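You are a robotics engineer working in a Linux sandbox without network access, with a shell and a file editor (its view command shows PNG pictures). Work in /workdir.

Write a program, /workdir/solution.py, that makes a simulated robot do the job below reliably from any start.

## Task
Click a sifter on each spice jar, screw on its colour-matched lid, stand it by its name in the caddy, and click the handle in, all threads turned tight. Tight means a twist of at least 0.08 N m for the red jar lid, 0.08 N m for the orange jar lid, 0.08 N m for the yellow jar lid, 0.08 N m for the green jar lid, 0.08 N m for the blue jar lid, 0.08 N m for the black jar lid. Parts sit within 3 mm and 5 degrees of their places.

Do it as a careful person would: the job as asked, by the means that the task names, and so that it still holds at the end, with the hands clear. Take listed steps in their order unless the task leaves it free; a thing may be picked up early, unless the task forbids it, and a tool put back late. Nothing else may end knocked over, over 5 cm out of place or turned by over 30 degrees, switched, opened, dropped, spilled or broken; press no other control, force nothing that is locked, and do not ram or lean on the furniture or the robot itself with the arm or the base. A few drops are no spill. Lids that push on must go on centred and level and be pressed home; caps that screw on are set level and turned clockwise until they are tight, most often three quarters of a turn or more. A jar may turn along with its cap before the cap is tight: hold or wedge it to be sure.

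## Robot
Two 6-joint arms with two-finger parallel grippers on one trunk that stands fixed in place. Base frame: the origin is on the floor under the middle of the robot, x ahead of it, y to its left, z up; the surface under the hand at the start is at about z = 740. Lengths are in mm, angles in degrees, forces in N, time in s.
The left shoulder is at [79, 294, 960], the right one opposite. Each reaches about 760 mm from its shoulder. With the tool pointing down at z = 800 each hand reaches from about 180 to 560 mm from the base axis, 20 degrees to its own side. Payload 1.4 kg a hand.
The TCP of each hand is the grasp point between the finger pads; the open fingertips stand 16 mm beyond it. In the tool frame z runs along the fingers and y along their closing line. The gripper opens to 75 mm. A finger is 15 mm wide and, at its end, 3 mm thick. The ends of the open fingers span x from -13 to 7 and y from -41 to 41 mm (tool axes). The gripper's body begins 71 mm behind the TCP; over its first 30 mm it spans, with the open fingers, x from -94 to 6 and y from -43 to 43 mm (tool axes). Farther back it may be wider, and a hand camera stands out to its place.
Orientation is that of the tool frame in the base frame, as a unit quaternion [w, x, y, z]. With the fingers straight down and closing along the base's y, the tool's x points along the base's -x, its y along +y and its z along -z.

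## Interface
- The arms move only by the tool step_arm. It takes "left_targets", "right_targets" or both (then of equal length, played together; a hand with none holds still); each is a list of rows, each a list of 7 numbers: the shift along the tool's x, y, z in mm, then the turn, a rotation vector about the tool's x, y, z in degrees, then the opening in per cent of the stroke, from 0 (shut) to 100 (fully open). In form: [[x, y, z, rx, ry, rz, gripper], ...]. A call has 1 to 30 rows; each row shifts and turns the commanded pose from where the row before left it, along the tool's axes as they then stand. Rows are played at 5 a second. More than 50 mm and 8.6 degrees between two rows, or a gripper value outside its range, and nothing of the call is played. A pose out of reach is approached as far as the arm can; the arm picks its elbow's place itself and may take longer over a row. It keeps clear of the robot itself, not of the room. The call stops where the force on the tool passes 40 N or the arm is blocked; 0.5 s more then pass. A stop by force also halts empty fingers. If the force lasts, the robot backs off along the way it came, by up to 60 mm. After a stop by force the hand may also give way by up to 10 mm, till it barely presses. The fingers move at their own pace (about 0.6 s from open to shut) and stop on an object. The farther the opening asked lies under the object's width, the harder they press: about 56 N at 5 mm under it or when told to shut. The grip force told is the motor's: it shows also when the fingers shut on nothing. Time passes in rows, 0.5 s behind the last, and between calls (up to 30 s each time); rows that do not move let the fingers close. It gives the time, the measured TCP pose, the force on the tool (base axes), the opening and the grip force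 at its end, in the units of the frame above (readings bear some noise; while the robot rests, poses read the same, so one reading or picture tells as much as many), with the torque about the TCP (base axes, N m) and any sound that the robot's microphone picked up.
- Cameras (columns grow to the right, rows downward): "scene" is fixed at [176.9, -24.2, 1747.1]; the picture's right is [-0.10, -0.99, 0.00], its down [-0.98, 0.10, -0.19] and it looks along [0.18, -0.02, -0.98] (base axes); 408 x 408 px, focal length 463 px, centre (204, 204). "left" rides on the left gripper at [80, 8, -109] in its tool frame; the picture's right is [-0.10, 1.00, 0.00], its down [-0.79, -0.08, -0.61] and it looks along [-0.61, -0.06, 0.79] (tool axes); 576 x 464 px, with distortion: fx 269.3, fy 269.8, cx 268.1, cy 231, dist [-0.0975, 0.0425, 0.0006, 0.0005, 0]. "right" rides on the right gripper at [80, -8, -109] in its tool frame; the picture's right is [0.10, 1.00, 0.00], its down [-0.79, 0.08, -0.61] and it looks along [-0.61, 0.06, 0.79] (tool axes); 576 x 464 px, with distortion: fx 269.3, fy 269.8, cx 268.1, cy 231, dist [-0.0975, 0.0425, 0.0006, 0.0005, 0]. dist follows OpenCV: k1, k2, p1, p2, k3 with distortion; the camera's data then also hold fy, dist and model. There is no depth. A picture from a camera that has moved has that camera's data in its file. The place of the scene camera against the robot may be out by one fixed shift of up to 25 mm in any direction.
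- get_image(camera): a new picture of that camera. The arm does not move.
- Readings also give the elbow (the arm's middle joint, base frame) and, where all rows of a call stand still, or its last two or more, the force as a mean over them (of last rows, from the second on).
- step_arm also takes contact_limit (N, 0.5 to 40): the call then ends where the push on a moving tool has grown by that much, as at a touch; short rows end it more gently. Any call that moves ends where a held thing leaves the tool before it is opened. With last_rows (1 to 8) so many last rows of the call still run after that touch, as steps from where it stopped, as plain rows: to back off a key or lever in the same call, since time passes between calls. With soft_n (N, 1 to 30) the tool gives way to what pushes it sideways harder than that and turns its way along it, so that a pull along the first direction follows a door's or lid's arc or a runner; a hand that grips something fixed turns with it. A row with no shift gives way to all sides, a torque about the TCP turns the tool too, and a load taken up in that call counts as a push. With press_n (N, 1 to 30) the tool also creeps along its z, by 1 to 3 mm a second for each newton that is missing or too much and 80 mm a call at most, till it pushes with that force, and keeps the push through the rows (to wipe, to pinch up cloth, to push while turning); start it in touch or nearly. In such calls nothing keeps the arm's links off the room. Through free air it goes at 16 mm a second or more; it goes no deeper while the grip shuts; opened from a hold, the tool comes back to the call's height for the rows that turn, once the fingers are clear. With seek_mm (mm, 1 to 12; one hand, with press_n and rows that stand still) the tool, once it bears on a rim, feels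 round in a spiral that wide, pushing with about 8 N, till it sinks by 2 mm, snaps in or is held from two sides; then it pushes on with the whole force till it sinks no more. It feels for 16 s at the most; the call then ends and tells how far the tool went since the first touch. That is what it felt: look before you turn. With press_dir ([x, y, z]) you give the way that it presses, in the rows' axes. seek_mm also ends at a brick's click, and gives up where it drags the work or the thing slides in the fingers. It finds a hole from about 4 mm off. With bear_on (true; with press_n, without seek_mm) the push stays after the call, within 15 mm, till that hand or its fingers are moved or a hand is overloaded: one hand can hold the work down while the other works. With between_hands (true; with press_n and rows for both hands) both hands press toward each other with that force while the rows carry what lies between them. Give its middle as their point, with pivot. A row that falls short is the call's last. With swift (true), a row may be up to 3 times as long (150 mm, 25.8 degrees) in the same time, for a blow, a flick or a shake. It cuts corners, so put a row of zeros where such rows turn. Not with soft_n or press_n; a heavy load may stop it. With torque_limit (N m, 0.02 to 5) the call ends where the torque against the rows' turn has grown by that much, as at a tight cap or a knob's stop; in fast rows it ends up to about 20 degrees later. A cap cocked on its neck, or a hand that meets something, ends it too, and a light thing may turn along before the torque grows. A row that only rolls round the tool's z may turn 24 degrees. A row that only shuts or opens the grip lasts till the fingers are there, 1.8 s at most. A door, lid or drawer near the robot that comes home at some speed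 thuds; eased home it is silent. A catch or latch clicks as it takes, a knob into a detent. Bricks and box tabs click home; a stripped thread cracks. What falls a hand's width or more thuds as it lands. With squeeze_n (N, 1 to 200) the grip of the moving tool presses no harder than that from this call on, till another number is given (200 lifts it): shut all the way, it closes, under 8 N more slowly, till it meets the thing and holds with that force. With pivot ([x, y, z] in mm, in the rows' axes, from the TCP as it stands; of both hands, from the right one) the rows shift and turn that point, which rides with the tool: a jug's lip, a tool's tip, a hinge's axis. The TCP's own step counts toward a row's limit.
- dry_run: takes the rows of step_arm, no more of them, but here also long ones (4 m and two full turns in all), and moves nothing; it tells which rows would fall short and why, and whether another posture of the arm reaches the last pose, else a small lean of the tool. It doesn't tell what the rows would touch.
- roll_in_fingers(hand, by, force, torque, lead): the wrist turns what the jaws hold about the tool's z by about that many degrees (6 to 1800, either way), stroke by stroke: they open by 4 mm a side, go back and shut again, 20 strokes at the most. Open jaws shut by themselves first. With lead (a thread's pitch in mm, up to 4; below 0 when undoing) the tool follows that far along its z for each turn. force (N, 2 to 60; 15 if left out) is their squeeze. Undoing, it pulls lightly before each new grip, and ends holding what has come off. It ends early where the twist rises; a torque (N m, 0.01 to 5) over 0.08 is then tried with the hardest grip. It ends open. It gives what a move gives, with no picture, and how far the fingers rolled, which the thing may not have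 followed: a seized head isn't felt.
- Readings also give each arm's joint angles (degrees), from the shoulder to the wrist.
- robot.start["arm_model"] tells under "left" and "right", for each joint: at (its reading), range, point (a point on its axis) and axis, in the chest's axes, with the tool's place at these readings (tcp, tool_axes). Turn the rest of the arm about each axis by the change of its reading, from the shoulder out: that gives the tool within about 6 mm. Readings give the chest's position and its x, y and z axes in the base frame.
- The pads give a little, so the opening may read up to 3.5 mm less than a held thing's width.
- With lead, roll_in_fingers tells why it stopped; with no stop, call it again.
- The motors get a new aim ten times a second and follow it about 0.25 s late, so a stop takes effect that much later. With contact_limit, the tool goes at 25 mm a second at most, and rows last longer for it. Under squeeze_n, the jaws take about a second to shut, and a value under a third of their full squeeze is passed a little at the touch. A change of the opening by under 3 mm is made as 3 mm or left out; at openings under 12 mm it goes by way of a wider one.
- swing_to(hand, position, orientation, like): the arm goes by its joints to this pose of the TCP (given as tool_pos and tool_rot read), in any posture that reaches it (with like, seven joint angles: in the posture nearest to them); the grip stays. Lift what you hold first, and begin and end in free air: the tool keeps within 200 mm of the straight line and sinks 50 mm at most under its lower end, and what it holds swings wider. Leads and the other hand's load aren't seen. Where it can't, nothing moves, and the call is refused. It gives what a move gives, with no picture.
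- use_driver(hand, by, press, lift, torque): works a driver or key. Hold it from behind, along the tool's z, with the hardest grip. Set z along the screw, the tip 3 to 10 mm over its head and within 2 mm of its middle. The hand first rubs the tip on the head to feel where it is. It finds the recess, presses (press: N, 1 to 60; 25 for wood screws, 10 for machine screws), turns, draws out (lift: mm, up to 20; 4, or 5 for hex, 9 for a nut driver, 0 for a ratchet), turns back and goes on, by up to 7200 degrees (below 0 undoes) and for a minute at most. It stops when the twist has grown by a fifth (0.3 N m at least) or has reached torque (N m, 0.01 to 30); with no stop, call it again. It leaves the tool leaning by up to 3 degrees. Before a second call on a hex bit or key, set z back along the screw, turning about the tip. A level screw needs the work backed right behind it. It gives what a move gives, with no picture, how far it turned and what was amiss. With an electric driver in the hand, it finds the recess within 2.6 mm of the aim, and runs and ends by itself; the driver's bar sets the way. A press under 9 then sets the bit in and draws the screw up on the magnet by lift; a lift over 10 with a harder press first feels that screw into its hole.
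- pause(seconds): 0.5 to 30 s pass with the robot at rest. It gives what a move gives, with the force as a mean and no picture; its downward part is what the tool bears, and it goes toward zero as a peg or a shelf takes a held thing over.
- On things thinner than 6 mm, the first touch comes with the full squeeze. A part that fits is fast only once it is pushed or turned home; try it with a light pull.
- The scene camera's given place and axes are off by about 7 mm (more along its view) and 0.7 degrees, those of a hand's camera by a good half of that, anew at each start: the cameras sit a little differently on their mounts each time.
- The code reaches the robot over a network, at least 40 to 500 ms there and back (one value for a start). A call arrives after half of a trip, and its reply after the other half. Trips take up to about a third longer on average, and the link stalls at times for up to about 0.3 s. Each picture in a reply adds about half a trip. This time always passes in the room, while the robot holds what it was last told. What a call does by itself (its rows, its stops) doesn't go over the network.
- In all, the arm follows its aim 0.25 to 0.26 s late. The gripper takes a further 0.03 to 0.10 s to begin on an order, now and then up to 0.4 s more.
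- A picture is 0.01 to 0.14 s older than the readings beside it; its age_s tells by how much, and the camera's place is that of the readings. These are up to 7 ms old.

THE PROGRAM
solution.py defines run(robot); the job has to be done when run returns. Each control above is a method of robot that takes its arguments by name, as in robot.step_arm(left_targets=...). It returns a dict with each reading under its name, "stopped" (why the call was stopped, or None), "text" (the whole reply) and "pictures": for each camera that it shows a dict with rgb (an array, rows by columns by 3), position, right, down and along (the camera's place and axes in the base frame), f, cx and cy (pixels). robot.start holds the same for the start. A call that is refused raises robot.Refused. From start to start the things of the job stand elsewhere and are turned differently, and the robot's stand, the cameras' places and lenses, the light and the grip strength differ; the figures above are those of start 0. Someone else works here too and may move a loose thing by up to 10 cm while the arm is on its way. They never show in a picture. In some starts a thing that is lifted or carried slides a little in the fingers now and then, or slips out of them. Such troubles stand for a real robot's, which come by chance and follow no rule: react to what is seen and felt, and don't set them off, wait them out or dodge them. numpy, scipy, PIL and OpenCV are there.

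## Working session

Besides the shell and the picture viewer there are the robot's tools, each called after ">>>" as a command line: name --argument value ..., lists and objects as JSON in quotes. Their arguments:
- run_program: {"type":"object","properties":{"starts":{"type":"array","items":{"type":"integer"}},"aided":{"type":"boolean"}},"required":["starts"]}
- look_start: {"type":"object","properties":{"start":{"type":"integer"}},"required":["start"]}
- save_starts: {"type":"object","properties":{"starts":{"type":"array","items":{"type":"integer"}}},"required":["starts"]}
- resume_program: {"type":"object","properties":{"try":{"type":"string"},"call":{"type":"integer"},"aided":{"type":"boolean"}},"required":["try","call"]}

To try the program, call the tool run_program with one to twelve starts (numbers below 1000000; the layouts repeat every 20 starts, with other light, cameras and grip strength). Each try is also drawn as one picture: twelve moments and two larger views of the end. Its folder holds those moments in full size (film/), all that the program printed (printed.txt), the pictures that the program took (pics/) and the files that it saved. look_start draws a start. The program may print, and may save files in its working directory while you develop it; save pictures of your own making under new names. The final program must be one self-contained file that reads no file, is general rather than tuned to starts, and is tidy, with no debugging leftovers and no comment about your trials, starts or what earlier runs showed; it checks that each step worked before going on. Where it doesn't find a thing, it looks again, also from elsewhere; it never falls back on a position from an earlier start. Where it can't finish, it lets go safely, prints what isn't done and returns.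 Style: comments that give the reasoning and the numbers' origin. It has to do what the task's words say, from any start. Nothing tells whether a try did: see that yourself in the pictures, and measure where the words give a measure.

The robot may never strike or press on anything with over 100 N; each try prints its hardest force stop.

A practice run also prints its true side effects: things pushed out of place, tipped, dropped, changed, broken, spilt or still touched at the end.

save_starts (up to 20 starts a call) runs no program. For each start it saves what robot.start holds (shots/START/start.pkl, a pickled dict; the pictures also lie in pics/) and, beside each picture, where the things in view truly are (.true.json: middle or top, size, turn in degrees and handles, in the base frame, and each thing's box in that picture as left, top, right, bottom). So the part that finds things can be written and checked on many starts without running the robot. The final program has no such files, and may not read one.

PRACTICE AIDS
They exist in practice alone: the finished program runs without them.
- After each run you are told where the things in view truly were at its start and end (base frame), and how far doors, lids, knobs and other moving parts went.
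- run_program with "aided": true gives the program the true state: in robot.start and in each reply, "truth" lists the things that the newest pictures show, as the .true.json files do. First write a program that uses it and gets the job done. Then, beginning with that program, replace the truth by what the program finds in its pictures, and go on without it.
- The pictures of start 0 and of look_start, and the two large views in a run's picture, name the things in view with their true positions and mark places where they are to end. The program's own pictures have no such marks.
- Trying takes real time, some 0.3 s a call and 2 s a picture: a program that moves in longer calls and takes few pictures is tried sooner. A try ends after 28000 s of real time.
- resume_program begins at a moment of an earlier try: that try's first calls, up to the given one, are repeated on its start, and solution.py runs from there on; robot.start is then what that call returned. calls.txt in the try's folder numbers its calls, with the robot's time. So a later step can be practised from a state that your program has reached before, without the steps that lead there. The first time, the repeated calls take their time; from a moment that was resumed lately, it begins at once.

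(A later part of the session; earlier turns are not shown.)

```bash
cd /workdir && cat src/d_measure.py
```

```text
# --------------------------------------------------------------------------
# The things' shapes, as measured in close pictures (mm, from the underside)
# --------------------------------------------------------------------------

SIFTER_R, SIFTER_H = 19.0, 9.0
LID_R, LID_H = 23.0, 22.0
JAR_H, SIFTED_H, CAPPED_H = 80.0, 81.3, 84.0    # a jar: bare, with its sifter, with its lid tight
SIFTER_RESTS, LID_RESTS = 73.0, 67.0    # their undersides when laid on a jar, before the click or turn
THREAD_PITCH = 4.0                      # so a lid comes down on its seat after 450 degrees
FALLEN_SIZE = np.array([84.0, 46.0, 46.0])
FALLEN = frame([-40, 0, 22.5], [0, 90, 0])      # a fallen jar's foot and axis, from the table under its middle
CADDY_SIZE = np.array([204.0, 160.0, 30.0])
WELL_R, WELL_FLOOR = 23.3, 8.0
# Where each spice's name stands in the caddy; a name's label has the colour of its jar's label and lid.
WELLS = {"green": (-66, 36), "blue": (0, 36), "black": (66, 36),            # thyme, garlic, pepper
         "red": (-66, -36), "orange": (0, -36), "yellow": (66, -36)}        # paprika, cayenne, curry
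LABEL_Y, LABEL_SIZE = 69.3, np.array([52.0, 15.0])
STAND_SIZE, STAND_FLOOR = np.array([96.0, 52.0, 22.0]), 4.0
GRIP_Z, GRIP_R, GRIP_LENGTH, LEG_X, LEG_R = 135.5, 8.9, 42.0, 33.0, 3.9     # the handle
HANDLE_RESTS, HANDLE_FLOOR = 9.0, 7.0   # its legs' ends in the caddy, before and after the click

# A finger's two edges as its hand's camera sees them: tool x, y beyond the pad, z.
FINGER_SLANT = np.array([[5.4, 0, 16.1], [-5.3, 0, 15.4], [-17.5, 0.3, 3.7], [-30.5, 1.0, -11.4],
                         [-46.5, 2.4, -27.0]])
FINGER_BACK = np.array([[5.2, 3.3, 14.1], [5.3, 5.3, 2.8], [5.1, 7.8, -10.8], [4.9, 17.1, -32.5],
                        [5.9, 24.3, -52.5]])

DARKER, EITHER, BRIGHTER = -1, 0, 1     # the inside of an outline against its outside


def arc(radius, z, count, middle=0.0, half=np.pi, centre=(0, 0), inside=EITHER):
    """Part of a level circle: points, the way out of the outline, and its contrast."""
    angles = middle + half * ((np.arange(count) + 0.5) * 2 / count - 1)
    out = np.c_[np.cos(angles), np.sin(angles), np.zeros(count)]
    return out * radius + [*centre, z], out, np.cross(UP, out), inside


def segment(start, end, out, count, inside=EITHER):
    start, end = np.asarray(start, float), np.asarray(end, float)
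    share = (np.arange(count)[:, None] + 0.5) / count
    way = (end - start) / np.linalg.norm(end - start)
    return start + share * (end - start), np.tile(out, (count, 1)), np.tile(way, (count, 1)), inside


def flanks(eye, start, end, radius, count):
    """The two sides of a rod, as seen from eye."""
    start, end = np.asarray(start, float), np.asarray(end, float)
    axis = (end - start) / np.linalg.norm(end - start)
    sight = eye - start - axis * ((eye - start) @ axis)
    distance = np.linalg.norm(sight)
    if distance < 1.5 * radius:
        return []
    sight, near = sight / distance, radius / distance
    outs = [near * sight + side * np.sqrt(1 - near ** 2) * np.cross(axis, sight) for side in (-1, 1)]
    sides = [segment(start + radius * out, end + radius * out, out, count) for out in outs]
    return [(*(np.vstack([a, b]) for a, b in zip(sides[0][:3], sides[1][:3])), EITHER)]


def rectangle(size, z, centre=(0, 0), count=5):
    corners = np.array([[1, 1], [-1, 1], [-1, -1], [1, -1], [1, 1]]) * size[:2] / 2 + centre
    sides = [segment([*(0.9 * a + 0.1 * b), z], [*(0.1 * a + 0.9 * b), z], out, count)
             for a, b, out in zip(corners, corners[1:], ([0, 1, 0], [-1, 0, 0], [0, -1, 0], [1, 0, 0]))]
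    return (*(np.vstack([side[i] for side in sides]) for i in range(3)), EITHER)


def facing(eye):
    """The middle and the half width (radians) of the side that a jar or lid turns toward eye."""
    return np.arctan2(eye[1], eye[0]), np.arccos(min(1.0, LID_R / max(np.hypot(*eye[:2]), 1.0)))


def sifter_outlines(z):
    return [arc(18.8, z, 32), arc(1.7, z, 8)]


def lid_outlines(z, eye):
    toward, near = facing(eye)
    found = flanks(eye, [0, 0, z - LID_H + 2], [0, 0, z - 2], 22.8, 4)
    if near > 0.6:
        found += [arc(22.6, z - LID_H, 14, toward, 0.8 * near)]
    if eye[2] > z:
        return found + [arc(22.6, z - 0.2, 28, toward + np.pi, np.pi - near)]
    return found + [arc(22.6, z - 0.2, 14, toward, 0.8 * near)]


def jar_outlines(jar, eye):
    toward, near = facing(eye)
    found = flanks(eye, [0, 0, 29], [0, 0, 52], 22.4, 7)      # along the label
    if near > 1.0:
        # The spice ends sharply against the glass, but garlic is too pale: its label serves.
        for z in (28.5, 52.5) if jar.colour == "blue" else (5.2, 56.0):
            found += [arc(22.4, z, 14, toward, 0.7 * near)]
    if jar.top == "lid":
        return found + lid_outlines(lid_height(jar.turned) + LID_H, eye)
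    if eye[2] < JAR_H + np.hypot(*eye[:2]) / 4:     # seen from the side, its mouth doesn't show
        return found + flanks(eye, [0, 0, 8], [0, 0, 26], 22.0, 5) or [arc(22.0, 0, 16)]    # or only its foot
    return found + (sifter_outlines(SIFTED_H) if jar.top else [arc(14.35, JAR_H, 32, inside=DARKER)])


def outlines(thing, eye):
    """The edges that a thing shows toward eye (given in its own frame)."""
    if thing.fallen:
        return [(carry(FALLEN, points), out @ FALLEN[:3, :3].T, way @ FALLEN[:3, :3].T, inside)
                for points, out, way, inside in jar_outlines(thing, carry(inverse(FALLEN), eye))]
    if thing.kind == "fingers":
        found = []
        for side, (edge, out) in itertools.product((-1, 1), ((FINGER_SLANT, -1), (FINGER_BACK, 1))):
            edge = (edge + [0, thing.holder.width / 2, 0]) * [1, side, 1]
            pieces = [segment(a, b, [0, side * out, 0], 5) for a, b in zip(edge, edge[1:])]
            found.append((*(np.vstack([piece[i] for piece in pieces]) for i in range(3)), DARKER))
        return found
    if thing.kind == "sifter":
        return sifter_outlines(SIFTER_H)
    if thing.kind == "lid":
        return lid_outlines(LID_H, eye)
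    if thing.kind == "jar":
        return jar_outlines(thing, eye)
    if thing.kind == "caddy":
        z = CADDY_SIZE[2]
        found = [rectangle(CADDY_SIZE, z, count=10)]
        for x, y in WELLS.values():
            found += [arc(WELL_R, z, 20, centre=(x, y), inside=DARKER),
                      rectangle(LABEL_SIZE, z, (x, np.sign(y) * LABEL_Y), 3)]
        return found + [arc(4.5, z, 8, centre=(x, 0), inside=DARKER) for x in (-LEG_X, LEG_X)]
    if thing.kind == "stand":
        # Seen at a slant, its near sides' lower edges could pass for their upper ones, so they belong to it.
        points, out, way, inside = rectangle(STAND_SIZE, 0, count=4)
        near = ((eye - points) * out).sum(1) > eye[2] / 2
        return [rectangle(STAND_SIZE, STAND_SIZE[2], count=8), (points[near], out[near], way[near], inside)]
    found = flanks(eye, [-17, 0, GRIP_Z], [17, 0, GRIP_Z], GRIP_R, 8)
    for x in (-LEG_X, LEG_X):
        found += flanks(eye, [x, 0, 4], [x, 0, GRIP_Z - 24], LEG_R, 20)
        found += [arc(LEG_R, 2.5, 4, np.arctan2(-eye[1], x - eye[0]), 0.6, (x, 0))]     # its rounded end
    return found


def lid_height(turned):
    return max(CAPPED_H - LID_H, LID_RESTS - THREAD_PITCH * turned / 360)


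def height_of(thing):
    if thing.fallen:
        return FALLEN_SIZE[2]
    if thing.kind == "jar":
        return {None: JAR_H, "sifter": SIFTED_H, "lid": lid_height(thing.turned) + LID_H}[thing.top]
    return {"sifter": SIFTER_H, "lid": LID_H, "caddy": CADDY_SIZE[2], "stand": STAND_SIZE[2],
            "handle": GRIP_Z + GRIP_R}[thing.kind]


def behind_drum(eye, points, radius, height):
    """Which points an upright cylinder on the origin hides from eye."""
    sight = eye - points
    a = (sight[:, :2] ** 2).sum(1) + 1e-9
    b = (sight[:, :2] * points[:, :2]).sum(1)
    span = np.sqrt(np.maximum(b * b - a * ((points[:, :2] ** 2).sum(1) - radius ** 2), 0))
    ends = np.sort((np.array([[0], [height]]) - points[:, 2]) / (sight[:, 2] + 1e-9), 0)
    return np.maximum((-b - span) / a, ends[0]).clip(0) < np.minimum((-b + span) / a, ends[1]).clip(None, 1)


def behind_box(eye, points, size):
    with np.errstate(divide="ignore", invalid="ignore"):
        low = (size * [-0.5, -0.5, 0] - points) / (eye - points)
        high = (size * [0.5, 0.5, 1] - points) / (eye - points)
    return np.maximum(np.minimum(low, high).max(1), 0) < np.minimum(np.maximum(low, high).min(1), 1)


def hides(thing, eye, points):
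    back = inverse(thing.pose())
    eye, points = carry(back, eye), carry(back, points)
    if thing.kind in ("caddy", "stand"):
        return behind_box(eye, points, CADDY_SIZE if thing.kind == "caddy" else STAND_SIZE)
    if thing.kind == "handle":      # slimmer by 0.3 mm, so that it doesn't hide its own outline
        end = np.array([-GRIP_LENGTH / 2, 0, GRIP_Z])
        hidden = behind_drum((eye - end)[::-1], (points - end)[:, ::-1], GRIP_R - 0.3, GRIP_LENGTH)
        for foot in np.array([[-LEG_X, 0, 0], [LEG_X, 0, 0]]) + UP * 4:
            hidden |= behind_drum(eye - foot, points - foot, LEG_R - 0.3, GRIP_Z - 4)
        return hidden
    if thing.fallen:
        return behind_box(eye, points, FALLEN_SIZE)
    return behind_drum(eye, points, SIFTER_R + 1 if thing.kind == "sifter" else LID_R + 1, height_of(thing))


def hide_hand(view, arm):
    pose = arm.pose()
    tip = np.vstack([FINGER_SLANT[:4], FINGER_BACK[:3], [[5.4, 3, 16.1]]])
    root = np.vstack([FINGER_SLANT[3:], FINGER_BACK[2:], [[-75, 6, -50], [6, 6, -62], [6, 28, -62]]])
    for side, part in itertools.product((-1, 1), (tip, root)):
        view.hide(carry(pose, (part + [0, arm.width / 2, 0]) * [1, side, 1]), 3)
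    view.hide(carry(pose, list(itertools.product((-94, 8), (-66, 66), (-60, -130)))), 3)


# --------------------------------------------------------------------------
# Measuring: fit the outlines to a picture's edges and update the belief
# --------------------------------------------------------------------------

def enough(thing):
    """The share of its outline that has to lie on edges for a thing to count as seen. In a wrong place it is
    a quarter at most; the handle's bright legs mirror what is round them, so half of theirs may not show."""
    return 0.35 if thing.kind == "handle" else 0.5


class Trace:
    """The visible outline points of one thing in one view."""

    def __init__(self, view, thing, others):
        self.thing = thing
        pose = thing.pose()
        parts = outlines(thing, carry(inverse(pose), view.eye))
        local, out, way = (np.vstack([part[i] for part in parts]) for i in range(3))
        part = np.concatenate([np.full(len(p[0]), i) for i, p in enumerate(parts)])
        inside = np.concatenate([np.full(len(p[0]), p[3]) for p in parts])
        points = carry(pose, local)
        pixels = view.project(points)
        tangent = view.project(carry(pose, local + 0.1 * way)) - pixels
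        normal = tangent[:, ::-1] * [1, -1] / (np.linalg.norm(tangent, axis=1, keepdims=True) + 1e-9)
        normal *= np.sign(((view.project(carry(pose, local + 0.1 * out)) - pixels) * normal).sum(1))[:, None]
        keep = view.shows(pixels) & view.faces(points)
        for other in others:
            if (other is not thing or thing.kind == "handle") and keep.any():
                keep &= ~hides(other, view.eye, points)
        self.share = keep.mean()
        self.local, self.normal, self.part, self.inside = local[keep], normal[keep], part[keep], inside[keep]

    def __len__(self):
        return len(self.local)

    def thinned(self, step):
        self.local, self.normal, self.part, self.inside = (
            values[::step] for values in (self.local, self.normal, self.part, self.inside))
        return self

    def points(self):
        return carry(self.thing.pose(), self.local)

    def contrast(self, view, pixels, step, image=None):
        """Colour step across the outline, were it at these pixels (any leading axes)."""
        change = view.sample(pixels - step * self.normal, image) - view.sample(pixels + step * self.normal, image)
        return np.linalg.norm(change, axis=-1) * (change.sum(-1) * self.inside >= 0)

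    def edges(self, view, reach):
        """Offsets along the normals to the best edge within reach pixels, and which are sound."""
        pixels = view.project(self.points())
        offsets = np.arange(-reach - 0.5, reach + 0.6, 0.5)
        profile = self.contrast(view, pixels + offsets[:, None, None] * self.normal, 0.5)
        peaks = (profile[1:-1] >= profile[2:]) & (profile[1:-1] > profile[:-2])
        merit = peaks * profile[1:-1] * np.exp(-0.5 * (offsets[1:-1, None] / reach) ** 2)
        best, each = merit.argmax(0) + 1, np.arange(len(self))
        low, top, high = (profile[best + i, each] for i in (-1, 0, 1))
        offset = offsets[best] + 0.25 * (low - high) / np.minimum(low - 2 * top + high, -1e-6)
        # Grain and wood figure stay under some 8 grey levels a pixel.
        return offset, (merit.max(0) > 0) & (top > 9)


class Survey:
    """Fits things to one view. camera_of gives the camera's pose from the belief's values;
    things are all that may stand in the way."""

    def __init__(self, belief, view, camera_of, camera_index, things):
        self.belief, self.view, self.things = belief, view, things
        self.camera_of, self.camera_index = camera_of, camera_index
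        self.support = {}       # thing: share of its visible outline that lies on an edge
        self.visible = {}       # thing: share of its outline that is in sight
        self.outcome = None     # the belief's mean and covariance after the fit
        self.blurred = {}

    def traces(self, things):
        self.view.pose = self.camera_of(self.belief.mean)
        traces = [Trace(self.view, thing, self.things) for thing in things]
        return [trace for trace in traces if len(trace) >= 12]

    def pixel_slopes(self, trace, camera_slopes):
        """How the trace's pixels move with each of the belief's values: points x 2 x values."""
        points, thing = trace.points(), trace.thing
        pixels = self.view.project(points)
        push = np.stack([self.view.project(points + 0.01 * axis) - pixels for axis in np.eye(3)], -1) / 0.01

        def by_twist(centre):
            return np.concatenate([push, np.radians(np.cross((points - centre)[:, None], push))], -1)

        return (by_twist(thing.at) @ self.belief.slopes(thing.pose, thing.depends_on)
                - by_twist(self.view.eye) @ camera_slopes)

    def merits(self, trace, shifts, blur):
        """How well the outline lies on edges after each of these shifts (pixels) of its points."""
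        if blur not in self.blurred:
            self.blurred[blur] = cv2.GaussianBlur(self.view.smooth, (0, 0), 0.5 * blur)
        pixels = self.view.project(trace.points()) + shifts
        contrast = trace.contrast(self.view, pixels, 0.7 * blur, self.blurred[blur]) * self.view.shows(pixels)
        return np.sqrt(np.minimum(contrast, 70)).sum(1)

    def search(self, things):
        """Try the three ways in which the belief leaves these outlines most freedom, on a grid
        over three deviations, and go to where they fit the picture best."""
        traces = [trace.thinned(3 if len(things) > 2 else 1) for trace in self.traces(things)]
        if not traces:
            return
        camera_slopes = self.belief.slopes(self.camera_of, self.camera_index)
        slopes = [self.pixel_slopes(trace, camera_slopes) for trace in traces]
        flat = np.vstack([s.reshape(-1, s.shape[-1]) for s in slopes])
        gain = self.belief.cov @ flat.T
        power, ways = np.linalg.eigh(flat @ gain)
        power, ways = np.maximum(power[::-1][:3], 1e-9), ways[:, ::-1][:, :3]
        spread = np.sqrt(2 * power / len(flat))         # pixels, root mean square
        pitch = max(1.0, (spread.prod() / 25) ** (1 / 3), spread[0] / 10)
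        axes = [np.arange(-np.ceil(3 * s / pitch), np.ceil(3 * s / pitch) + 1) * pitch / s
                if s > 0.4 * pitch else [0.0] for s in spread]
        grid = np.array([g for g in itertools.product(*axes) if np.linalg.norm(g) < 3.6])
        changes = gain @ ways / np.sqrt(power)
        merit = sum(self.merits(trace, np.einsum("pav,gv->gpa", slope @ changes, grid), pitch)
                    for trace, slope in zip(traces, slopes))
        self.belief.mean = self.belief.mean + changes @ grid[np.argmax(merit * (1 - 0.005 * (grid ** 2).sum(1)))]

    def align(self, things, prior, most):
        """Slide each outline by itself to its best fit, by so many pixels at most, and move the
        belief to where most of them agree."""
        cov, rows, shifts = self.belief.cov, [], []
        camera_slopes = self.belief.slopes(self.camera_of, self.camera_index)
        for trace in self.traces(things):
            slope = self.pixel_slopes(trace, camera_slopes).mean(0)
            reach = int(min(most, 3 * np.sqrt(np.trace(slope @ cov @ slope.T)) + 1))
            grid = np.array(list(itertools.product(range(-reach, reach + 1), repeat=2)), float)
            merit = self.merits(trace, grid[:, None], 1.5) * (1 - 0.05 * (grid ** 2).sum(1) / reach ** 2)
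            rows.append(slope)
            shifts.append(grid[merit.argmax()] + slope @ (self.belief.mean - prior))
        if rows:
            rows, shifts = np.vstack(rows), np.concatenate(shifts)
            noise = np.full(len(shifts), 2.0)
            for _ in range(5):
                change = cov @ rows.T @ np.linalg.solve(rows @ cov @ rows.T + np.diag(noise), shifts)
                noise = 0.5 + np.repeat(((shifts - rows @ change) ** 2).reshape(-1, 2).sum(1), 2)
            self.belief.mean = prior + change

    def refine(self, things, prior, reach):
        """One Gauss-Newton step; returns the information that the edges give."""
        count = len(prior)
        information, pull = np.zeros((count, count)), np.zeros(count)
        traces = self.traces(things)
        camera_slopes = self.belief.slopes(self.camera_of, self.camera_index)
        for trace in traces:
            offset, sound = trace.edges(self.view, reach)
            self.support[trace.thing] = np.mean(sound & (np.abs(offset) < 0.9))
            self.visible[trace.thing] = trace.share
            if (self.support[trace.thing] if reach <= 2 else sound.mean()) < 0.8 * enough(trace.thing):
                continue
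            slopes = np.einsum("pav,pa->pv", self.pixel_slopes(trace, camera_slopes), trace.normal)
            # Edges are good to 0.3 px each; glare swells or shrinks a whole outline by
            # about as much, and shading shifts it by half of that.
            noise = np.diag(0.3 ** 2 * (1 + (offset / (0.3 * reach)) ** 2) ** 2 + 1e6 * ~sound)
            noise += (trace.part[:, None] == trace.part) * (0.3 ** 2 + 0.15 ** 2 * trace.normal @ trace.normal.T)
            weighted = np.linalg.solve(noise, slopes).T
            information += weighted @ slopes
            pull += weighted @ (offset * sound + slopes @ (self.belief.mean - prior))
        cov = self.belief.cov
        self.belief.mean = prior + np.linalg.solve(np.eye(count) + cov @ information, cov @ pull)
        return information

    def run(self, subjects=None):
        belief = self.belief
        prior, prior_cov = belief.mean.copy(), belief.cov
        things = [trace.thing for trace in self.traces(subjects or self.things)]
        for in_hand in (False, True):
            self.search([thing for thing in things if isinstance(thing.holder, Arm) == in_hand])
        for most in (12, 5):
            self.align(things, prior, most)
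        for reach in (4, 3, 2, 2):
            information = self.refine(things, prior, reach)
        cov = np.linalg.solve(np.eye(len(prior)) + prior_cov @ information, prior_cov)
        self.outcome = belief.mean, (cov + cov.T) / 2
        return self.adopt()

    def adopt(self):
        self.belief.mean, self.belief.cov = (values.copy() for values in self.outcome)
        self.view.pose = self.camera_of(self.belief.mean)
        return self

    def agreement(self):
        """How well the picture shows what stands in the room, on the whole."""
        shares = [share for thing, share in self.support.items()
                  if self.visible[thing] > 0.4 and not isinstance(thing.holder, Arm)]
        return np.median(shares) if shares else 1.0

    def sees(self, thing):
        """What sits in a thing hides much of it, but vouches for it."""
        return any(share >= enough(seen) for seen, share in self.support.items() if thing in (seen, seen.holder))

    def misses(self, thing):
        return self.visible.get(thing, 0) > 0.5 and self.support[thing] < 0.8 * enough(thing) and not self.sees(thing)
```

```bash
cd /workdir && cat src/e_find.py
```

```text
# --------------------------------------------------------------------------
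# Finding: colour patterns, looked for all over the table
# --------------------------------------------------------------------------

CELL = 3.0
GRID = np.stack(np.meshgrid(np.arange(120, 900, CELL), np.arange(-660, 540, CELL), indexing="ij"), -1)

# A tint is log red/green, log blue/green and log brightness, each less that of the table,
# which takes out the light's and the camera's cast.
TINTS = {
    "table": (0, 0, 0), "white": (-0.14, 0.18, 0.6), "glass": (-0.15, 0.17, 0.2),
    "wood": (0.17, -0.13, -0.36), "well": (0.12, -0.04, -0.75),
    "red lid": (0.93, 0.14, -0.4), "orange lid": (0.51, -0.72, -0.18), "yellow lid": (0.04, -0.85, 0.06),
    "green lid": (-0.75, -0.36, -0.37), "blue lid": (-0.65, 0.79, -0.3), "black lid": (-0.17, 0.23, -0.72),
    "red spice": (0.5, 0.09, -0.58), "orange spice": (0.45, -0.02, -0.38), "yellow spice": (0.11, -0.44, -0.26),
    "green spice": (-0.17, -0.1, -0.47), "blue spice": (-0.08, 0.04, 0.16), "black spice": (-0.08, 0.14, -0.56),
    "red label": (0.35, 0.08, -0.1), "orange label": (0.24, -0.1, 0.1), "yellow label": (0.04, -0.5, 0.07),
    "green label": (-0.22, -0.05, 0.0), "blue label": (-0.14, 0.43, 0.0), "black label": (-0.06, 0.12, -0.2)}

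# The first two values of the tint of a jar's label or a lid's side, which don't catch the glare.
HUES = {"red": (0.76, 0.03), "orange": (0.49, -0.58), "yellow": (0.1, -0.9),
        "green": (-0.53, -0.33), "blue": (-0.34, 0.6), "black": (-0.06, 0.1)}


def ring(radius, count, centre=(0, 0)):
    return arc(radius, 0, count, centre=centre)[0][:, :2]


def patch(xs, ys):
    return np.array(list(itertools.product(xs, ys)), float)


def pattern(thing, fallen, filled):
    """What a thing looks like from above: tint, height, points and weight. A weight below zero
    marks where that tint must end. A perfect match scores 1. filled: the caddy's wells with jars."""
    def disc(tint, z, radius):
        return [(tint, z, np.vstack([ring(radius - 4, 12), ring(radius / 4, 4)]), 1),
                (tint, z, ring(radius + 5, 16), -1)]

    if fallen:
        paint, z, across = thing.colour + " lid", FALLEN_SIZE[2] - 4, (-13, -4, 4, 13)
        return [(paint, z, patch((-8, 9), across), 0.4), (paint, z, patch((-8, 0, 9), (-29, 29)), -0.4),
                (thing.colour + " spice", z, patch((-29, -19), across), 0.3),
                (paint if thing.top == "lid" else "glass", z, patch((27, 35), (-9, 0, 9)), 0.3)]
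    if thing.kind == "sifter" or thing.top == "sifter":
        return disc("white", height_of(thing), SIFTER_R)
    if thing.kind == "lid" or thing.top == "lid":
        return disc(thing.colour + " lid", height_of(thing), LID_R)
    if thing.kind == "jar":
        return [("glass", JAR_H, ring(16, 16), 0.5), ("glass", JAR_H, ring(7, 8), -0.2),
                (thing.colour + " spice", JAR_H, ring(7, 8), 0.5),
                (thing.colour + " spice", JAR_H, ring(16, 16), -0.2), ("table", JAR_H, ring(16, 16), -0.5)]
    if thing.kind == "caddy":
        z = CADDY_SIZE[2]
        between = np.vstack([patch((-96, -33, 33, 96), (-56, -16, 16, 56)), patch((-66, 0, 66), [0])])
        parts = [("wood", z, between, 0.3)]
        for colour, (x, y) in WELLS.items():
            label = patch((x - 18, x, x + 18), [np.sign(y) * LABEL_Y])
            if colour in filled:
                parts += [(colour + " lid", WELL_FLOOR + CAPPED_H, ring(17, 6, (x, y)), 0.7 / 6)]
            else:
                parts += [("well", z, ring(13, 3, (x, y)), 0.3 / 6), (colour + " label", z, label, 0.4 / 6)]
        return parts
    z = STAND_SIZE[2]
    return [("wood", z, patch((-42, -20, 0, 20, 42), (-19, 19)), 0.7),
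            ("wood", z, rectangle(STAND_SIZE + 16, z, count=4)[0][:, :2], -0.7),
            ("wood", STAND_FLOOR + GRIP_Z, patch((-14, 0, 14), [0]), 0.3)]


class Chart:
    """A view laid out on level planes over the table."""

    def __init__(self, view):
        self.view, self.planes, self.likenesses = view, {}, {}
        colours, shown = self.plane(0.0)
        middle = shown & (np.abs(GRID - [450, -80]) < [220, 320]).all(-1)
        self.table = np.median(colours[middle], 0) if middle.sum() > 500 else None

    def plane(self, z):
        if z not in self.planes:
            points = np.dstack([GRID, np.full(GRID.shape[:2], TABLE + z)])
            pixels = self.view.project(points)
            image = cv2.GaussianBlur(self.view.smooth, (0, 0), 0.01 + 1.2 * self.view.dist.any())
            self.planes[z] = self.view.sample(pixels, image), self.view.shows(pixels) & self.view.faces(points)
        return self.planes[z]

    def tints(self, colours):
        logs = np.log((colours + 12) / (self.table + 12))      # 12 grey levels calm the dark's grain
        return np.stack([logs[..., 0] - logs[..., 1], logs[..., 2] - logs[..., 1], logs.mean(-1)], -1)

    def colour(self, tint):
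        red, blue, bright = TINTS[tint]
        return (self.table + 12) * np.exp(np.array([red, 0, blue]) + bright - (red + blue) / 3) - 12

    def likeness(self, tint, z, sheen=0.0):
        """0 to 1 for each cell. Hues hold to 0.06; strong colours also vary in strength."""
        if (tint, z, sheen) not in self.likenesses:
            colours, shown = self.plane(z)
            # Light adds up before the picture's gamma of about 2.
            expected = np.sqrt(self.colour(tint) ** 2 + sheen * self.colour("white") ** 2)
            distances = []
            for wanted in self.tints(np.array([expected, np.minimum(expected, 252)])):      # it may burn out
                off, strength = self.tints(colours) - wanted, np.hypot(*wanted[:2])
                along = off[..., :2] @ wanted[:2] / (strength + 1e-9)
                across = (off[..., :2] ** 2).sum(-1) - along ** 2
                distances.append(across / (0.06 + 0.1 * strength) ** 2 + (along / (0.05 + 0.3 * strength)) ** 2
                                 + (off[..., 2] / 0.35) ** 2)
            self.likenesses[tint, z, sheen] = (np.exp(-np.minimum(*distances) / 2) * shown).astype(np.float32)
        return self.likenesses[tint, z, sheen]

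    def scores(self, thing, floor, fallen, filled):
        """For each cell, how well the thing would fit there, floor mm over the table, and at which turn."""
        best, turn = np.full(GRID.shape[:2], -1.0, np.float32), np.zeros(GRID.shape[:2])
        rim, (rows, columns) = 45, best.shape
        # A lid's glossy top may mirror a lamp, which washes its colour out.
        sheens = (0.0, 0.06, 0.18, 0.4) if "lid" in (thing.kind, thing.top) else (0.0,)
        yaws = range(0, 360, 10) if fallen else range(0, {"caddy": 360, "stand": 180}.get(thing.kind, 1), 4)
        for sheen, yaw in itertools.product(sheens, yaws):
            score = np.full_like(best, -0.4 * sheen)
            for tint, z, points, weight in pattern(thing, fallen, filled):
                image = np.pad(self.likeness(tint, floor + z, sheen), rim)
                cells = np.rint(points @ rot([0, 0, yaw])[:2, :2].T / CELL).astype(int) + rim
                score += weight / len(cells) * sum(image[i:i + rows, j:j + columns] for i, j in cells)
            turn[score > best] = yaw
            best = np.maximum(best, score)
        # A picture of it on the instruction card has no table round it.
        around = ndimage.uniform_filter(self.likeness("table", 0.0), 101 if floor or thing.kind == "caddy" else 41)
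        return best * np.clip(around / 0.15, 0, 1), turn

    def colour_of(self, thing, others):
        """The colour of a jar's label or a lid's side, or None if too little of it shows."""
        view, pose = self.view, thing.pose()
        eye = carry(inverse(pose), view.eye)
        heights = np.linspace(32, 48, 5) if thing.kind == "jar" else np.linspace(4, 19, 5)
        points = carry(pose, np.vstack([arc(22.5, z, 9, np.arctan2(eye[1], eye[0]), 0.7)[0] for z in heights]))
        pixels = view.project(points)
        shown = view.shows(pixels) & view.faces(points)
        shown &= ~np.any([hides(other, view.eye, points) for other in others if other is not thing], 0)
        if shown.sum() < 25 or np.hypot(*eye[:2]) < 45:
            return None
        tints = self.tints(view.sample(pixels)[shown])
        hue = np.median(tints[tints[:, 2] <= np.median(tints[:, 2]), :2], 0)      # without the white lettering
        return min(HUES, key=lambda colour: np.linalg.norm(hue - HUES[colour]))
```

```bash
cd /workdir && cat src/f_room.py
```

```text
# --------------------------------------------------------------------------
# The room: what stands where, and what the hand would touch
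# --------------------------------------------------------------------------

LOOSE_IN_STAND = np.array([0.5, 0.5, 0.5, 2.0, 0.3, 0.7])       # the handle may lean by some degrees in it
PROPS = (0, 15, 30, -15)        # tilts of a fallen jar: flat, or with an end on the card, the caddy or a lid


def footprint(thing):
    """Half length, half width and corner radius of the space that a thing takes on the table."""
    if thing.fallen:
        return (*FALLEN_SIZE[:2] / 2, 0)
    return {"sifter": (0, 0, SIFTER_R), "lid": (0, 0, LID_R), "jar": (0, 0, LID_R),
            "caddy": (*CADDY_SIZE[:2] / 2, 0), "stand": (*STAND_SIZE[:2] / 2, 0),
            "handle": (LEG_X - 3, 0, GRIP_R)}[thing.kind]


def gap_to(thing, points):
    """Level distance from points to a thing's footprint."""
    pose, (length, width, radius) = thing.pose(), footprint(thing)
    local = (np.asarray(points)[..., :2] - pose[:2, 3]) @ rot([0, 0, bearing(pose[:3, 0])])[:2, :2]
    return np.linalg.norm(np.maximum(np.abs(local) - [length, width], 0), axis=-1) - radius


def propped(pose, tilt, eye):
    """The pose of a fallen jar that is seen from eye where a flat one would be at pose, but whose
    mouth (or, below zero, foot) is lifted by something under it."""
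    radius, angle = FALLEN[2, 3], np.radians(abs(tilt))
    middle = carry(pose, UP * radius)
    rise = JAR_H / 2 * np.sin(angle) + radius * (np.cos(angle) - 1)
    middle = middle + (eye - middle) * rise / (eye[2] - middle[2])
    return frame(middle, pose[:3, :3] @ rot([0, -tilt, 0])) @ frame(-UP * radius)


def hand_points(width):
    """Points on the hand's hull in the tool frame: fingers, rails, motor, camera and wrist."""
    points = []
    for z, front, thick in ((16, -5, 3), (10, -11, 4.2), (4, -17.5, 5.3), (-3, -24, 6.5), (-11, -30.5, 8),
                            (-20, -40, 12), (-30, -50, 16.5), (-41, -68, 21), (-53, -90, 24.5)):
        points += itertools.product(np.linspace(front, 5.5, 2 - int(front / 14)),
                                    (-width / 2 - thick, width / 2 + thick), [z])
    points += itertools.product(np.linspace(-94, 8, 5), np.linspace(-62, 62, 6), (-60, -90))
    points += itertools.product((74, 102), (-22, 0, 22), (-104, -132))
    points += itertools.product((25, 50), (-12, 12), [-108])
    for z in (-125, -165, -200):
        points += list(arc(36, z, 8, centre=(-44, 0))[0])
    return np.array(points, float)


def hide_arm(view, arm):
    """Mask an arm in the scene camera's view. Its links are up to 90 mm thick, and a motor stands out at the wrist."""
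    joints, axes, _ = arm.chain.joint_lines(arm.q)
    motor = joints[4] + 60 * arm.chain.side * axes[4]
    joints = carry(arm.footing(arm.belief.mean), [*joints[:4], motor, joints[4]])
    corners = np.array(list(itertools.product((-45, 45), repeat=3)))
    for start, end in zip(joints, [*joints[1:], carry(arm.pose(), [-44, 0, -100])]):
        view.hide(np.vstack([start + corners, end + corners]), 2)
    view.hide(carry(arm.pose(), hand_points(arm.width)), 2)


def hull_of(arm):
    """Points on the hand and round the ends of what it holds, in the tool frame."""
    points, held = hand_points(max(arm.width, arm.opening * STROKE / 100)), arm.held
    if held is None:
        return points
    if held.kind == "handle":
        load = np.array([[x, 0, z] for x in (-LEG_X, LEG_X) for z in (0, 40)], float)
    else:
        load = np.vstack([arc(footprint(held)[2], z, 10)[0] for z in (0, height_of(held))] + [np.zeros(3)])
    return np.vstack([points, carry(held.local(), load)])


class Obstacles:
    """Things as upright blocks with rounded corners, with the table, the robot's plate and its arms' feet."""

    def __init__(self, things, robot_shift):
        blocks = [(*t.at[:2], bearing(t.pose()[:3, 0]), *footprint(t), t.at[2] + height_of(t)) for t in things]
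        blocks += [(robot_shift, 0, 0, PLATE_EDGE, 434, 0, PLATE_TOP)]
        blocks += [(robot_shift + 60, 300 * side, 0, 0, 0, 66, 1010) for side in SIDE.values()]
        self.x, self.y, yaw, self.length, self.width, self.radius, self.top = np.array(blocks).T[:, :, None]
        self.cos, self.sin = np.cos(np.radians(yaw)), np.sin(np.radians(yaw))

    def distances(self, points):
        x, y = points[:, 0] - self.x, points[:, 1] - self.y
        aside = np.hypot(np.maximum(np.abs(self.cos * x + self.sin * y) - self.length, 0),
                         np.maximum(np.abs(self.cos * y - self.sin * x) - self.width, 0)) - self.radius
        above = points[:, 2] - self.top
        return np.where((aside > 0) & (above > 0), np.hypot(aside, above), np.maximum(aside, above)).min(0)

    def clearance(self, pose, hull):
        """mm to spare, beyond what the hand may stray: 2 mm at the TCP and 3 degrees about it."""
        points, lever = carry(pose, hull), np.linalg.norm(hull, axis=1)
        off_table = (points[:, 2] - TABLE - 4)[np.hypot(hull[:, 0], hull[:, 2] - 8) > 22]     # the pads may skim it
        return min((self.distances(points) - 2 - 0.05 * lever).min(), off_table.min())


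class Room:
    def __init__(self, robot):
        self.robot = robot
        belief = self.belief = Belief()
        self.arms = [Arm(robot, hand, belief) for hand in SIDE]
        self.arms[0].other, self.arms[1].other = self.arms[::-1]
        self.scene_pose = given_pose(robot.start["pictures"]["scene"])
        self.scene_error = belief.add([12, 12, 20, 0.6, 0.6, 0.6])
        self.caddy, self.stand, self.handle = (Thing(belief, kind) for kind in ("caddy", "stand", "handle"))
        self.jars = [Thing(belief, "jar", colour) for colour in WELLS]
        self.lids = [Thing(belief, "lid", colour) for colour in WELLS]
        self.sifters = [Thing(belief, "sifter") for _ in WELLS]
        self.handle.put(frame(UP * STAND_FLOOR), LOOSE_IN_STAND, self.stand)
        self.all_lids = list(self.lids)     # self.lids and self.sifters hold those not yet on a jar
        self.attempt = None     # what a hand is about to do
        self.failed = []        # the attempts in which something went wrong
        self.doubts = []        # what was done, but didn't pass its check
        self.missed = set()     # things not seen where they were believed to be
        self.vacancies = []     # (thing, place), for each time that a hand's camera hasn't seen it there
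        self.bare = np.zeros(GRID.shape[:2], bool)      # table that is known to be table

    @property
    def things(self):
        return [self.caddy, self.stand, self.handle, *self.jars, *self.lids, *self.sifters]

    @property
    def known(self):
        return [t for t in self.things if t.rough is not None and getattr(t.holder, "rough", 0) is not None]

    def lid_of(self, jar):
        return next(lid for lid in self.all_lids if lid.colour == jar.colour)

    def well(self, jar, height=WELL_FLOOR):
        return carry(self.caddy.pose(), [*WELLS[jar.colour], height])

    def caddy_is_filled(self):
        return all(jar in self.known and jar.holder is self.caddy for jar in self.jars)

    def obstacles(self, *but):
        return Obstacles([t for t in self.known if t not in but and not isinstance(t.holder, Arm)],
                         max(self.belief.mean[arm.foot[0]] for arm in self.arms))

    def scene_camera(self, values):
        return nudged(self.scene_pose, values[self.scene_error])

    def view_of(self, arm):
        picture = self.robot.get_image(camera=arm.hand)["pictures"][arm.hand]
        arm.note_picture(picture)
        view = View(picture, arm.camera())
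        if arm.finger_sightings < 2 and not arm.held:
            self.sight_fingers(arm, view)
        hide_hand(view, arm)
        return view

    def fit(self, arm, view, may_stray):
        """Fit a hand camera's picture. Where that goes badly, allow for a hand that is a degree off in its
        joints, or for a load that has slid by some mm; but that is believed only if it fits clearly better."""
        belief, mean, cov = self.belief, self.belief.mean, self.belief.cov

        def allowing(stray, slide):
            belief.mean, belief.cov = mean.copy(), cov.copy()
            belief.loosen(arm.play, stray * PLAY)
            if arm.held:
                arm.allow_slide(slide)
            return Survey(belief, view, arm.camera, np.r_[arm.index, arm.mount], self.known).run()

        best, stray = allowing(0, 0.4), 0
        if may_stray:
            other = allowing(10, 0.4)
            if other.agreement() > best.agreement() + 0.15:
                best, stray = other, 10
        for slide in (3, 8) if arm.held else ():
            share = best.support.get(arm.held, 0)
            if share < 0.85:
                other = allowing(stray, slide)
                # A sifter that is taken to be off by one of its holes still fits up to three quarters.
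                if other.support.get(arm.held, 0) > max(share + 0.15, 0.8 * (arm.held.kind == "sifter")):
                    best = other
        return best.adopt()

    def look(self, arm):
        view = self.view_of(arm)
        before = self.belief.mean.copy(), self.belief.cov.copy()
        survey = self.fit(arm, view, may_stray=False)
        if survey.agreement() < 0.5:        # the arm may still have been swaying
            self.belief.mean, self.belief.cov = before
            arm.send([], rest=3)
            survey = self.fit(arm, self.view_of(arm), may_stray=True)
        self.vacancies = [(thing, place) for thing, place in self.vacancies if not survey.sees(thing)]
        self.study(survey)
        self.vacancies += [(thing, thing.at) for thing in self.missed if survey.misses(thing)]
        chart = Chart(survey.view)
        for thing in self.jars + self.lids if chart.table is not None else ():
            if thing.holder is None and not thing.fallen and thing in survey.things and survey.sees(thing):
                thing.votes[chart.colour_of(thing, survey.things)] += 1
        return survey

    def ruled_out(self, survey, thing):
        """From far above, other things can pass for a part; two close looks overrule that."""
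        return (survey.camera_index is self.scene_error
                and sum(other is thing and apart(thing.at, place) < 15 for other, place in self.vacancies) >= 2)

    def sort_colours(self):
        """From above, paprika and cayenne look much alike: go by what the close pictures have shown."""
        for group in [jar for jar in self.jars if jar.top != "lid"], self.lids:
            def merit(colours):
                return sum(t.votes[colour] + (t.colour == colour) / 2 for t, colour in zip(group, colours))

            for thing, colour in zip(group, max(itertools.permutations([t.colour for t in group]), key=merit)):
                thing.colour = colour

    def sight_fingers(self, arm, view):
        """The fingers show how the camera sits on the hand, if what is behind them is bright."""
        before = self.belief.mean.copy(), self.belief.cov.copy()
        survey = Survey(self.belief, view, arm.camera, np.r_[arm.index, arm.mount], [arm.fingers]).run()
        if survey.support.get(arm.fingers, 0) >= 0.85:
            arm.finger_sightings += 1
        else:
            self.belief.mean, self.belief.cov = before
        view.pose = arm.camera()

    def view_from_above(self):
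        view = View(self.robot.get_image(camera="scene")["pictures"]["scene"], self.scene_camera(self.belief.mean))
        for arm in self.arms:
            hide_arm(view, arm)
        return view

    def look_from_above(self, view):
        survey = Survey(self.belief, view, self.scene_camera, self.scene_error, self.known).run()
        survey.support.update({thing: 0.0 for thing in survey.support if self.ruled_out(survey, thing)})
        return self.study(survey)

    def map_table(self, view):
        """Where a thing may be set down: among the parts, or on wood 45 mm from all else."""
        points = np.c_[GRID.reshape(-1, 2), np.full(GRID.size // 2, TABLE)]
        wood = ndimage.uniform_filter(Chart(view).likeness("table", 0.0), 3) > 0.35
        taken = np.any([hides(t, view.eye, points) for t in self.known], 0).reshape(wood.shape)
        among = np.zeros(wood.shape, np.uint8)
        cells = np.array([(t.at[:2] - GRID[0, 0])[::-1] / CELL for t in self.known], np.int32)
        cv2.fillConvexPoly(among, cv2.convexHull(cells), 1)
        inner = ndimage.distance_transform_edt(wood | ndimage.binary_dilation(taken | (among > 0), iterations=3))
        regions = ndimage.label((inner * CELL > 45) | (among > 0))[0]
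        self.bare = regions == regions[among > 0][0]

    def study(self, survey):
        """After the fit of what is known, look for what is unknown or no longer in its place."""
        free = [t for t in self.known if t.holder is None and t is not self.handle]
        for thing in free:
            if survey.visible.get(thing, 0) > 0.25 and not survey.sees(thing):
                self.confirm(survey, thing, thing.pose(), thing.fallen, 0.6)      # it may only have been nudged
        if self.handle.holder in (self.stand, self.caddy) and 0 < survey.support.get(self.handle, 0) < 0.6:
            self.find_lean(survey)
        self.missed = {t for t in self.known
                       if not survey.sees(t) and (t in self.missed or t in free and survey.misses(t))}
        wanted = [t for t in self.things if t is not self.handle and (t.rough is None or t in self.missed)]
        if wanted:
            self.find(survey, wanted)
            survey.things = self.known
        return survey

    def find_lean(self, survey):
        """The handle may have tipped the other way in its holes, by up to 5 degrees: search for it by itself."""
        belief, handle = self.belief, self.handle
        before = belief.mean.copy(), belief.cov.copy()
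        belief.loosen(handle.index, 1.5 * LOOSE_IN_STAND)
        check = Survey(belief, survey.view, survey.camera_of, survey.camera_index, self.known).run([handle])
        if check.support.get(handle, 0) > survey.support[handle] + 0.1:
            survey.support[handle] = check.support[handle]
        else:
            belief.mean, belief.cov = before
            survey.view.pose = survey.camera_of(belief.mean)

    def postures(self, thing):
        """How a thing may be found (height over the table, fallen or not), and where: once the work has
        begun, a jar that was dropped may lie on its side or stand on the caddy."""
        found = {(0.0, False): True}
        if thing.fast and self.caddy in self.known:
            in_well = np.min([distances(GRID, self.well(jar)) for jar in self.jars], 0) < 7
            on_top = (gap_to(self.caddy, GRID) <= 0) & ~in_well
            found = {(0.0, False): gap_to(self.caddy, GRID) > 15,
                     (WELL_FLOOR, False): in_well, (CADDY_SIZE[2], False): on_top}
        if thing.kind == "jar" and self.bare.any():
            found.update({(floor, True): where for (floor, _), where in found.items() if floor != WELL_FLOOR})
        return found

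    def find(self, survey, wanted):
        chart = Chart(survey.view)
        if chart.table is None:
            return
        filled = [jar.colour for jar in self.jars if jar.holder is self.caddy]
        scores = {}
        for thing in wanted:
            for posture, where in self.postures(thing).items():
                score, turn = chart.scores(thing, *posture, filled)
                scores[thing, posture] = score * where, turn
        for _ in range(len(wanted) + 8):
            placed = [t for t in self.known if t not in wanted and t.holder is None]
            free = np.min([gap_to(t, GRID) for t in placed] + [np.full(GRID.shape[:2], 99)], 0)
            options = []
            for (thing, (floor, fallen)), (score, turn) in scores.items():
                # A thing is moved by 10 cm at most, and like things are laid out together.
                near = [thing] if thing.rough is not None else [t for t in placed if t.kind == thing.kind]
                stray = np.min([gap_to(t, GRID) for t in near], 0) if near else 0
                merit = score - np.maximum(stray - 130, 0) / 1500
                merit *= (floor > 0) | (free > sum(footprint(thing)[1:]) - 8)
                cell = np.unravel_index(merit.argmax(), merit.shape)
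                if thing in wanted and merit[cell] > 0.4:
                    # The caddy goes first, as parts of it look like the stand, and the black lid last.
                    rank = {"caddy": 1, "black lid": -1}.get(str(thing), 0) - 0.1 * fallen
                    options.append((rank + merit[cell], thing, floor, fallen, cell, turn[cell]))
            if not options:
                return
            _, thing, floor, fallen, cell, yaw = max(options, key=lambda option: option[0])
            pose = frame([*GRID[cell], TABLE + floor], [0, 0, yaw])
            poses = [propped(pose, tilt, survey.view.eye) for tilt in PROPS] if fallen else [pose]
            if any(self.confirm(survey, thing, pose, fallen) for pose in poses):
                wanted.remove(thing)
                thing.votes.clear()
            else:
                scores[thing, (floor, fallen)][0][distances(GRID, GRID[cell]) < 20] = 0

    def confirm(self, survey, thing, pose, fallen, least=0.0):
        """Accept that a thing stands at about this pose if enough of its outline fits there."""
        # The caddy's colours can't be mistaken; wood on wood and glass have faint edges.
        share, spread = (0.68, 5) if fallen else ({"caddy": 0.3, "stand": 0.5, "jar": 0.58}.get(thing.kind, 0.66), 3)
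        if thing is self.stand and survey.view.eye[2] < TABLE + 800:
            share, spread = 0.78, 7     # from low down, its sides look like its top, which puts it up to 2 cm off
        belief, camera = self.belief, survey.view.pose
        before = thing.rough, thing.holder, thing.fallen, belief.mean.copy(), belief.cov.copy()
        thing.put(pose, Thing.ON_TABLE * spread, fallen=fallen)
        if fallen and lean_of(pose) > 3:        # it rests on its lower end, at a tilt that is still to be fitted
            thing.may_turn(pose[:3, 1], carry(pose, [-JAR_H / 2 * np.sign(pose[2, 0]), 0, 0]), 6)
        check = Survey(belief, survey.view, lambda values: camera, [], self.known).run([thing])
        if check.support.get(thing, 0) < max(share, least) or self.ruled_out(survey, thing):
            thing.rough, thing.holder, thing.fallen, belief.mean, belief.cov = before
            return False
        survey.support[thing], survey.visible[thing] = check.support[thing], check.visible[thing]
        self.missed.discard(thing)
        top = thing.at + UP * height_of(thing)

        def placed_by(values):
            error = survey.camera_of(values) @ inverse(camera)
            eye, way = carry(error, camera[:3, 3]), error[:3, :3] @ (top - camera[:3, 3])
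            return frame(eye + way * (top[2] - eye[2]) / way[2], [0, 0, rotvec(error[:3, :3])[2]])

        belief.loosen(thing.index, Thing.ON_TABLE * 1.5)
        belief.tie(thing.index, belief.slopes(placed_by, survey.camera_index))
        return True
```

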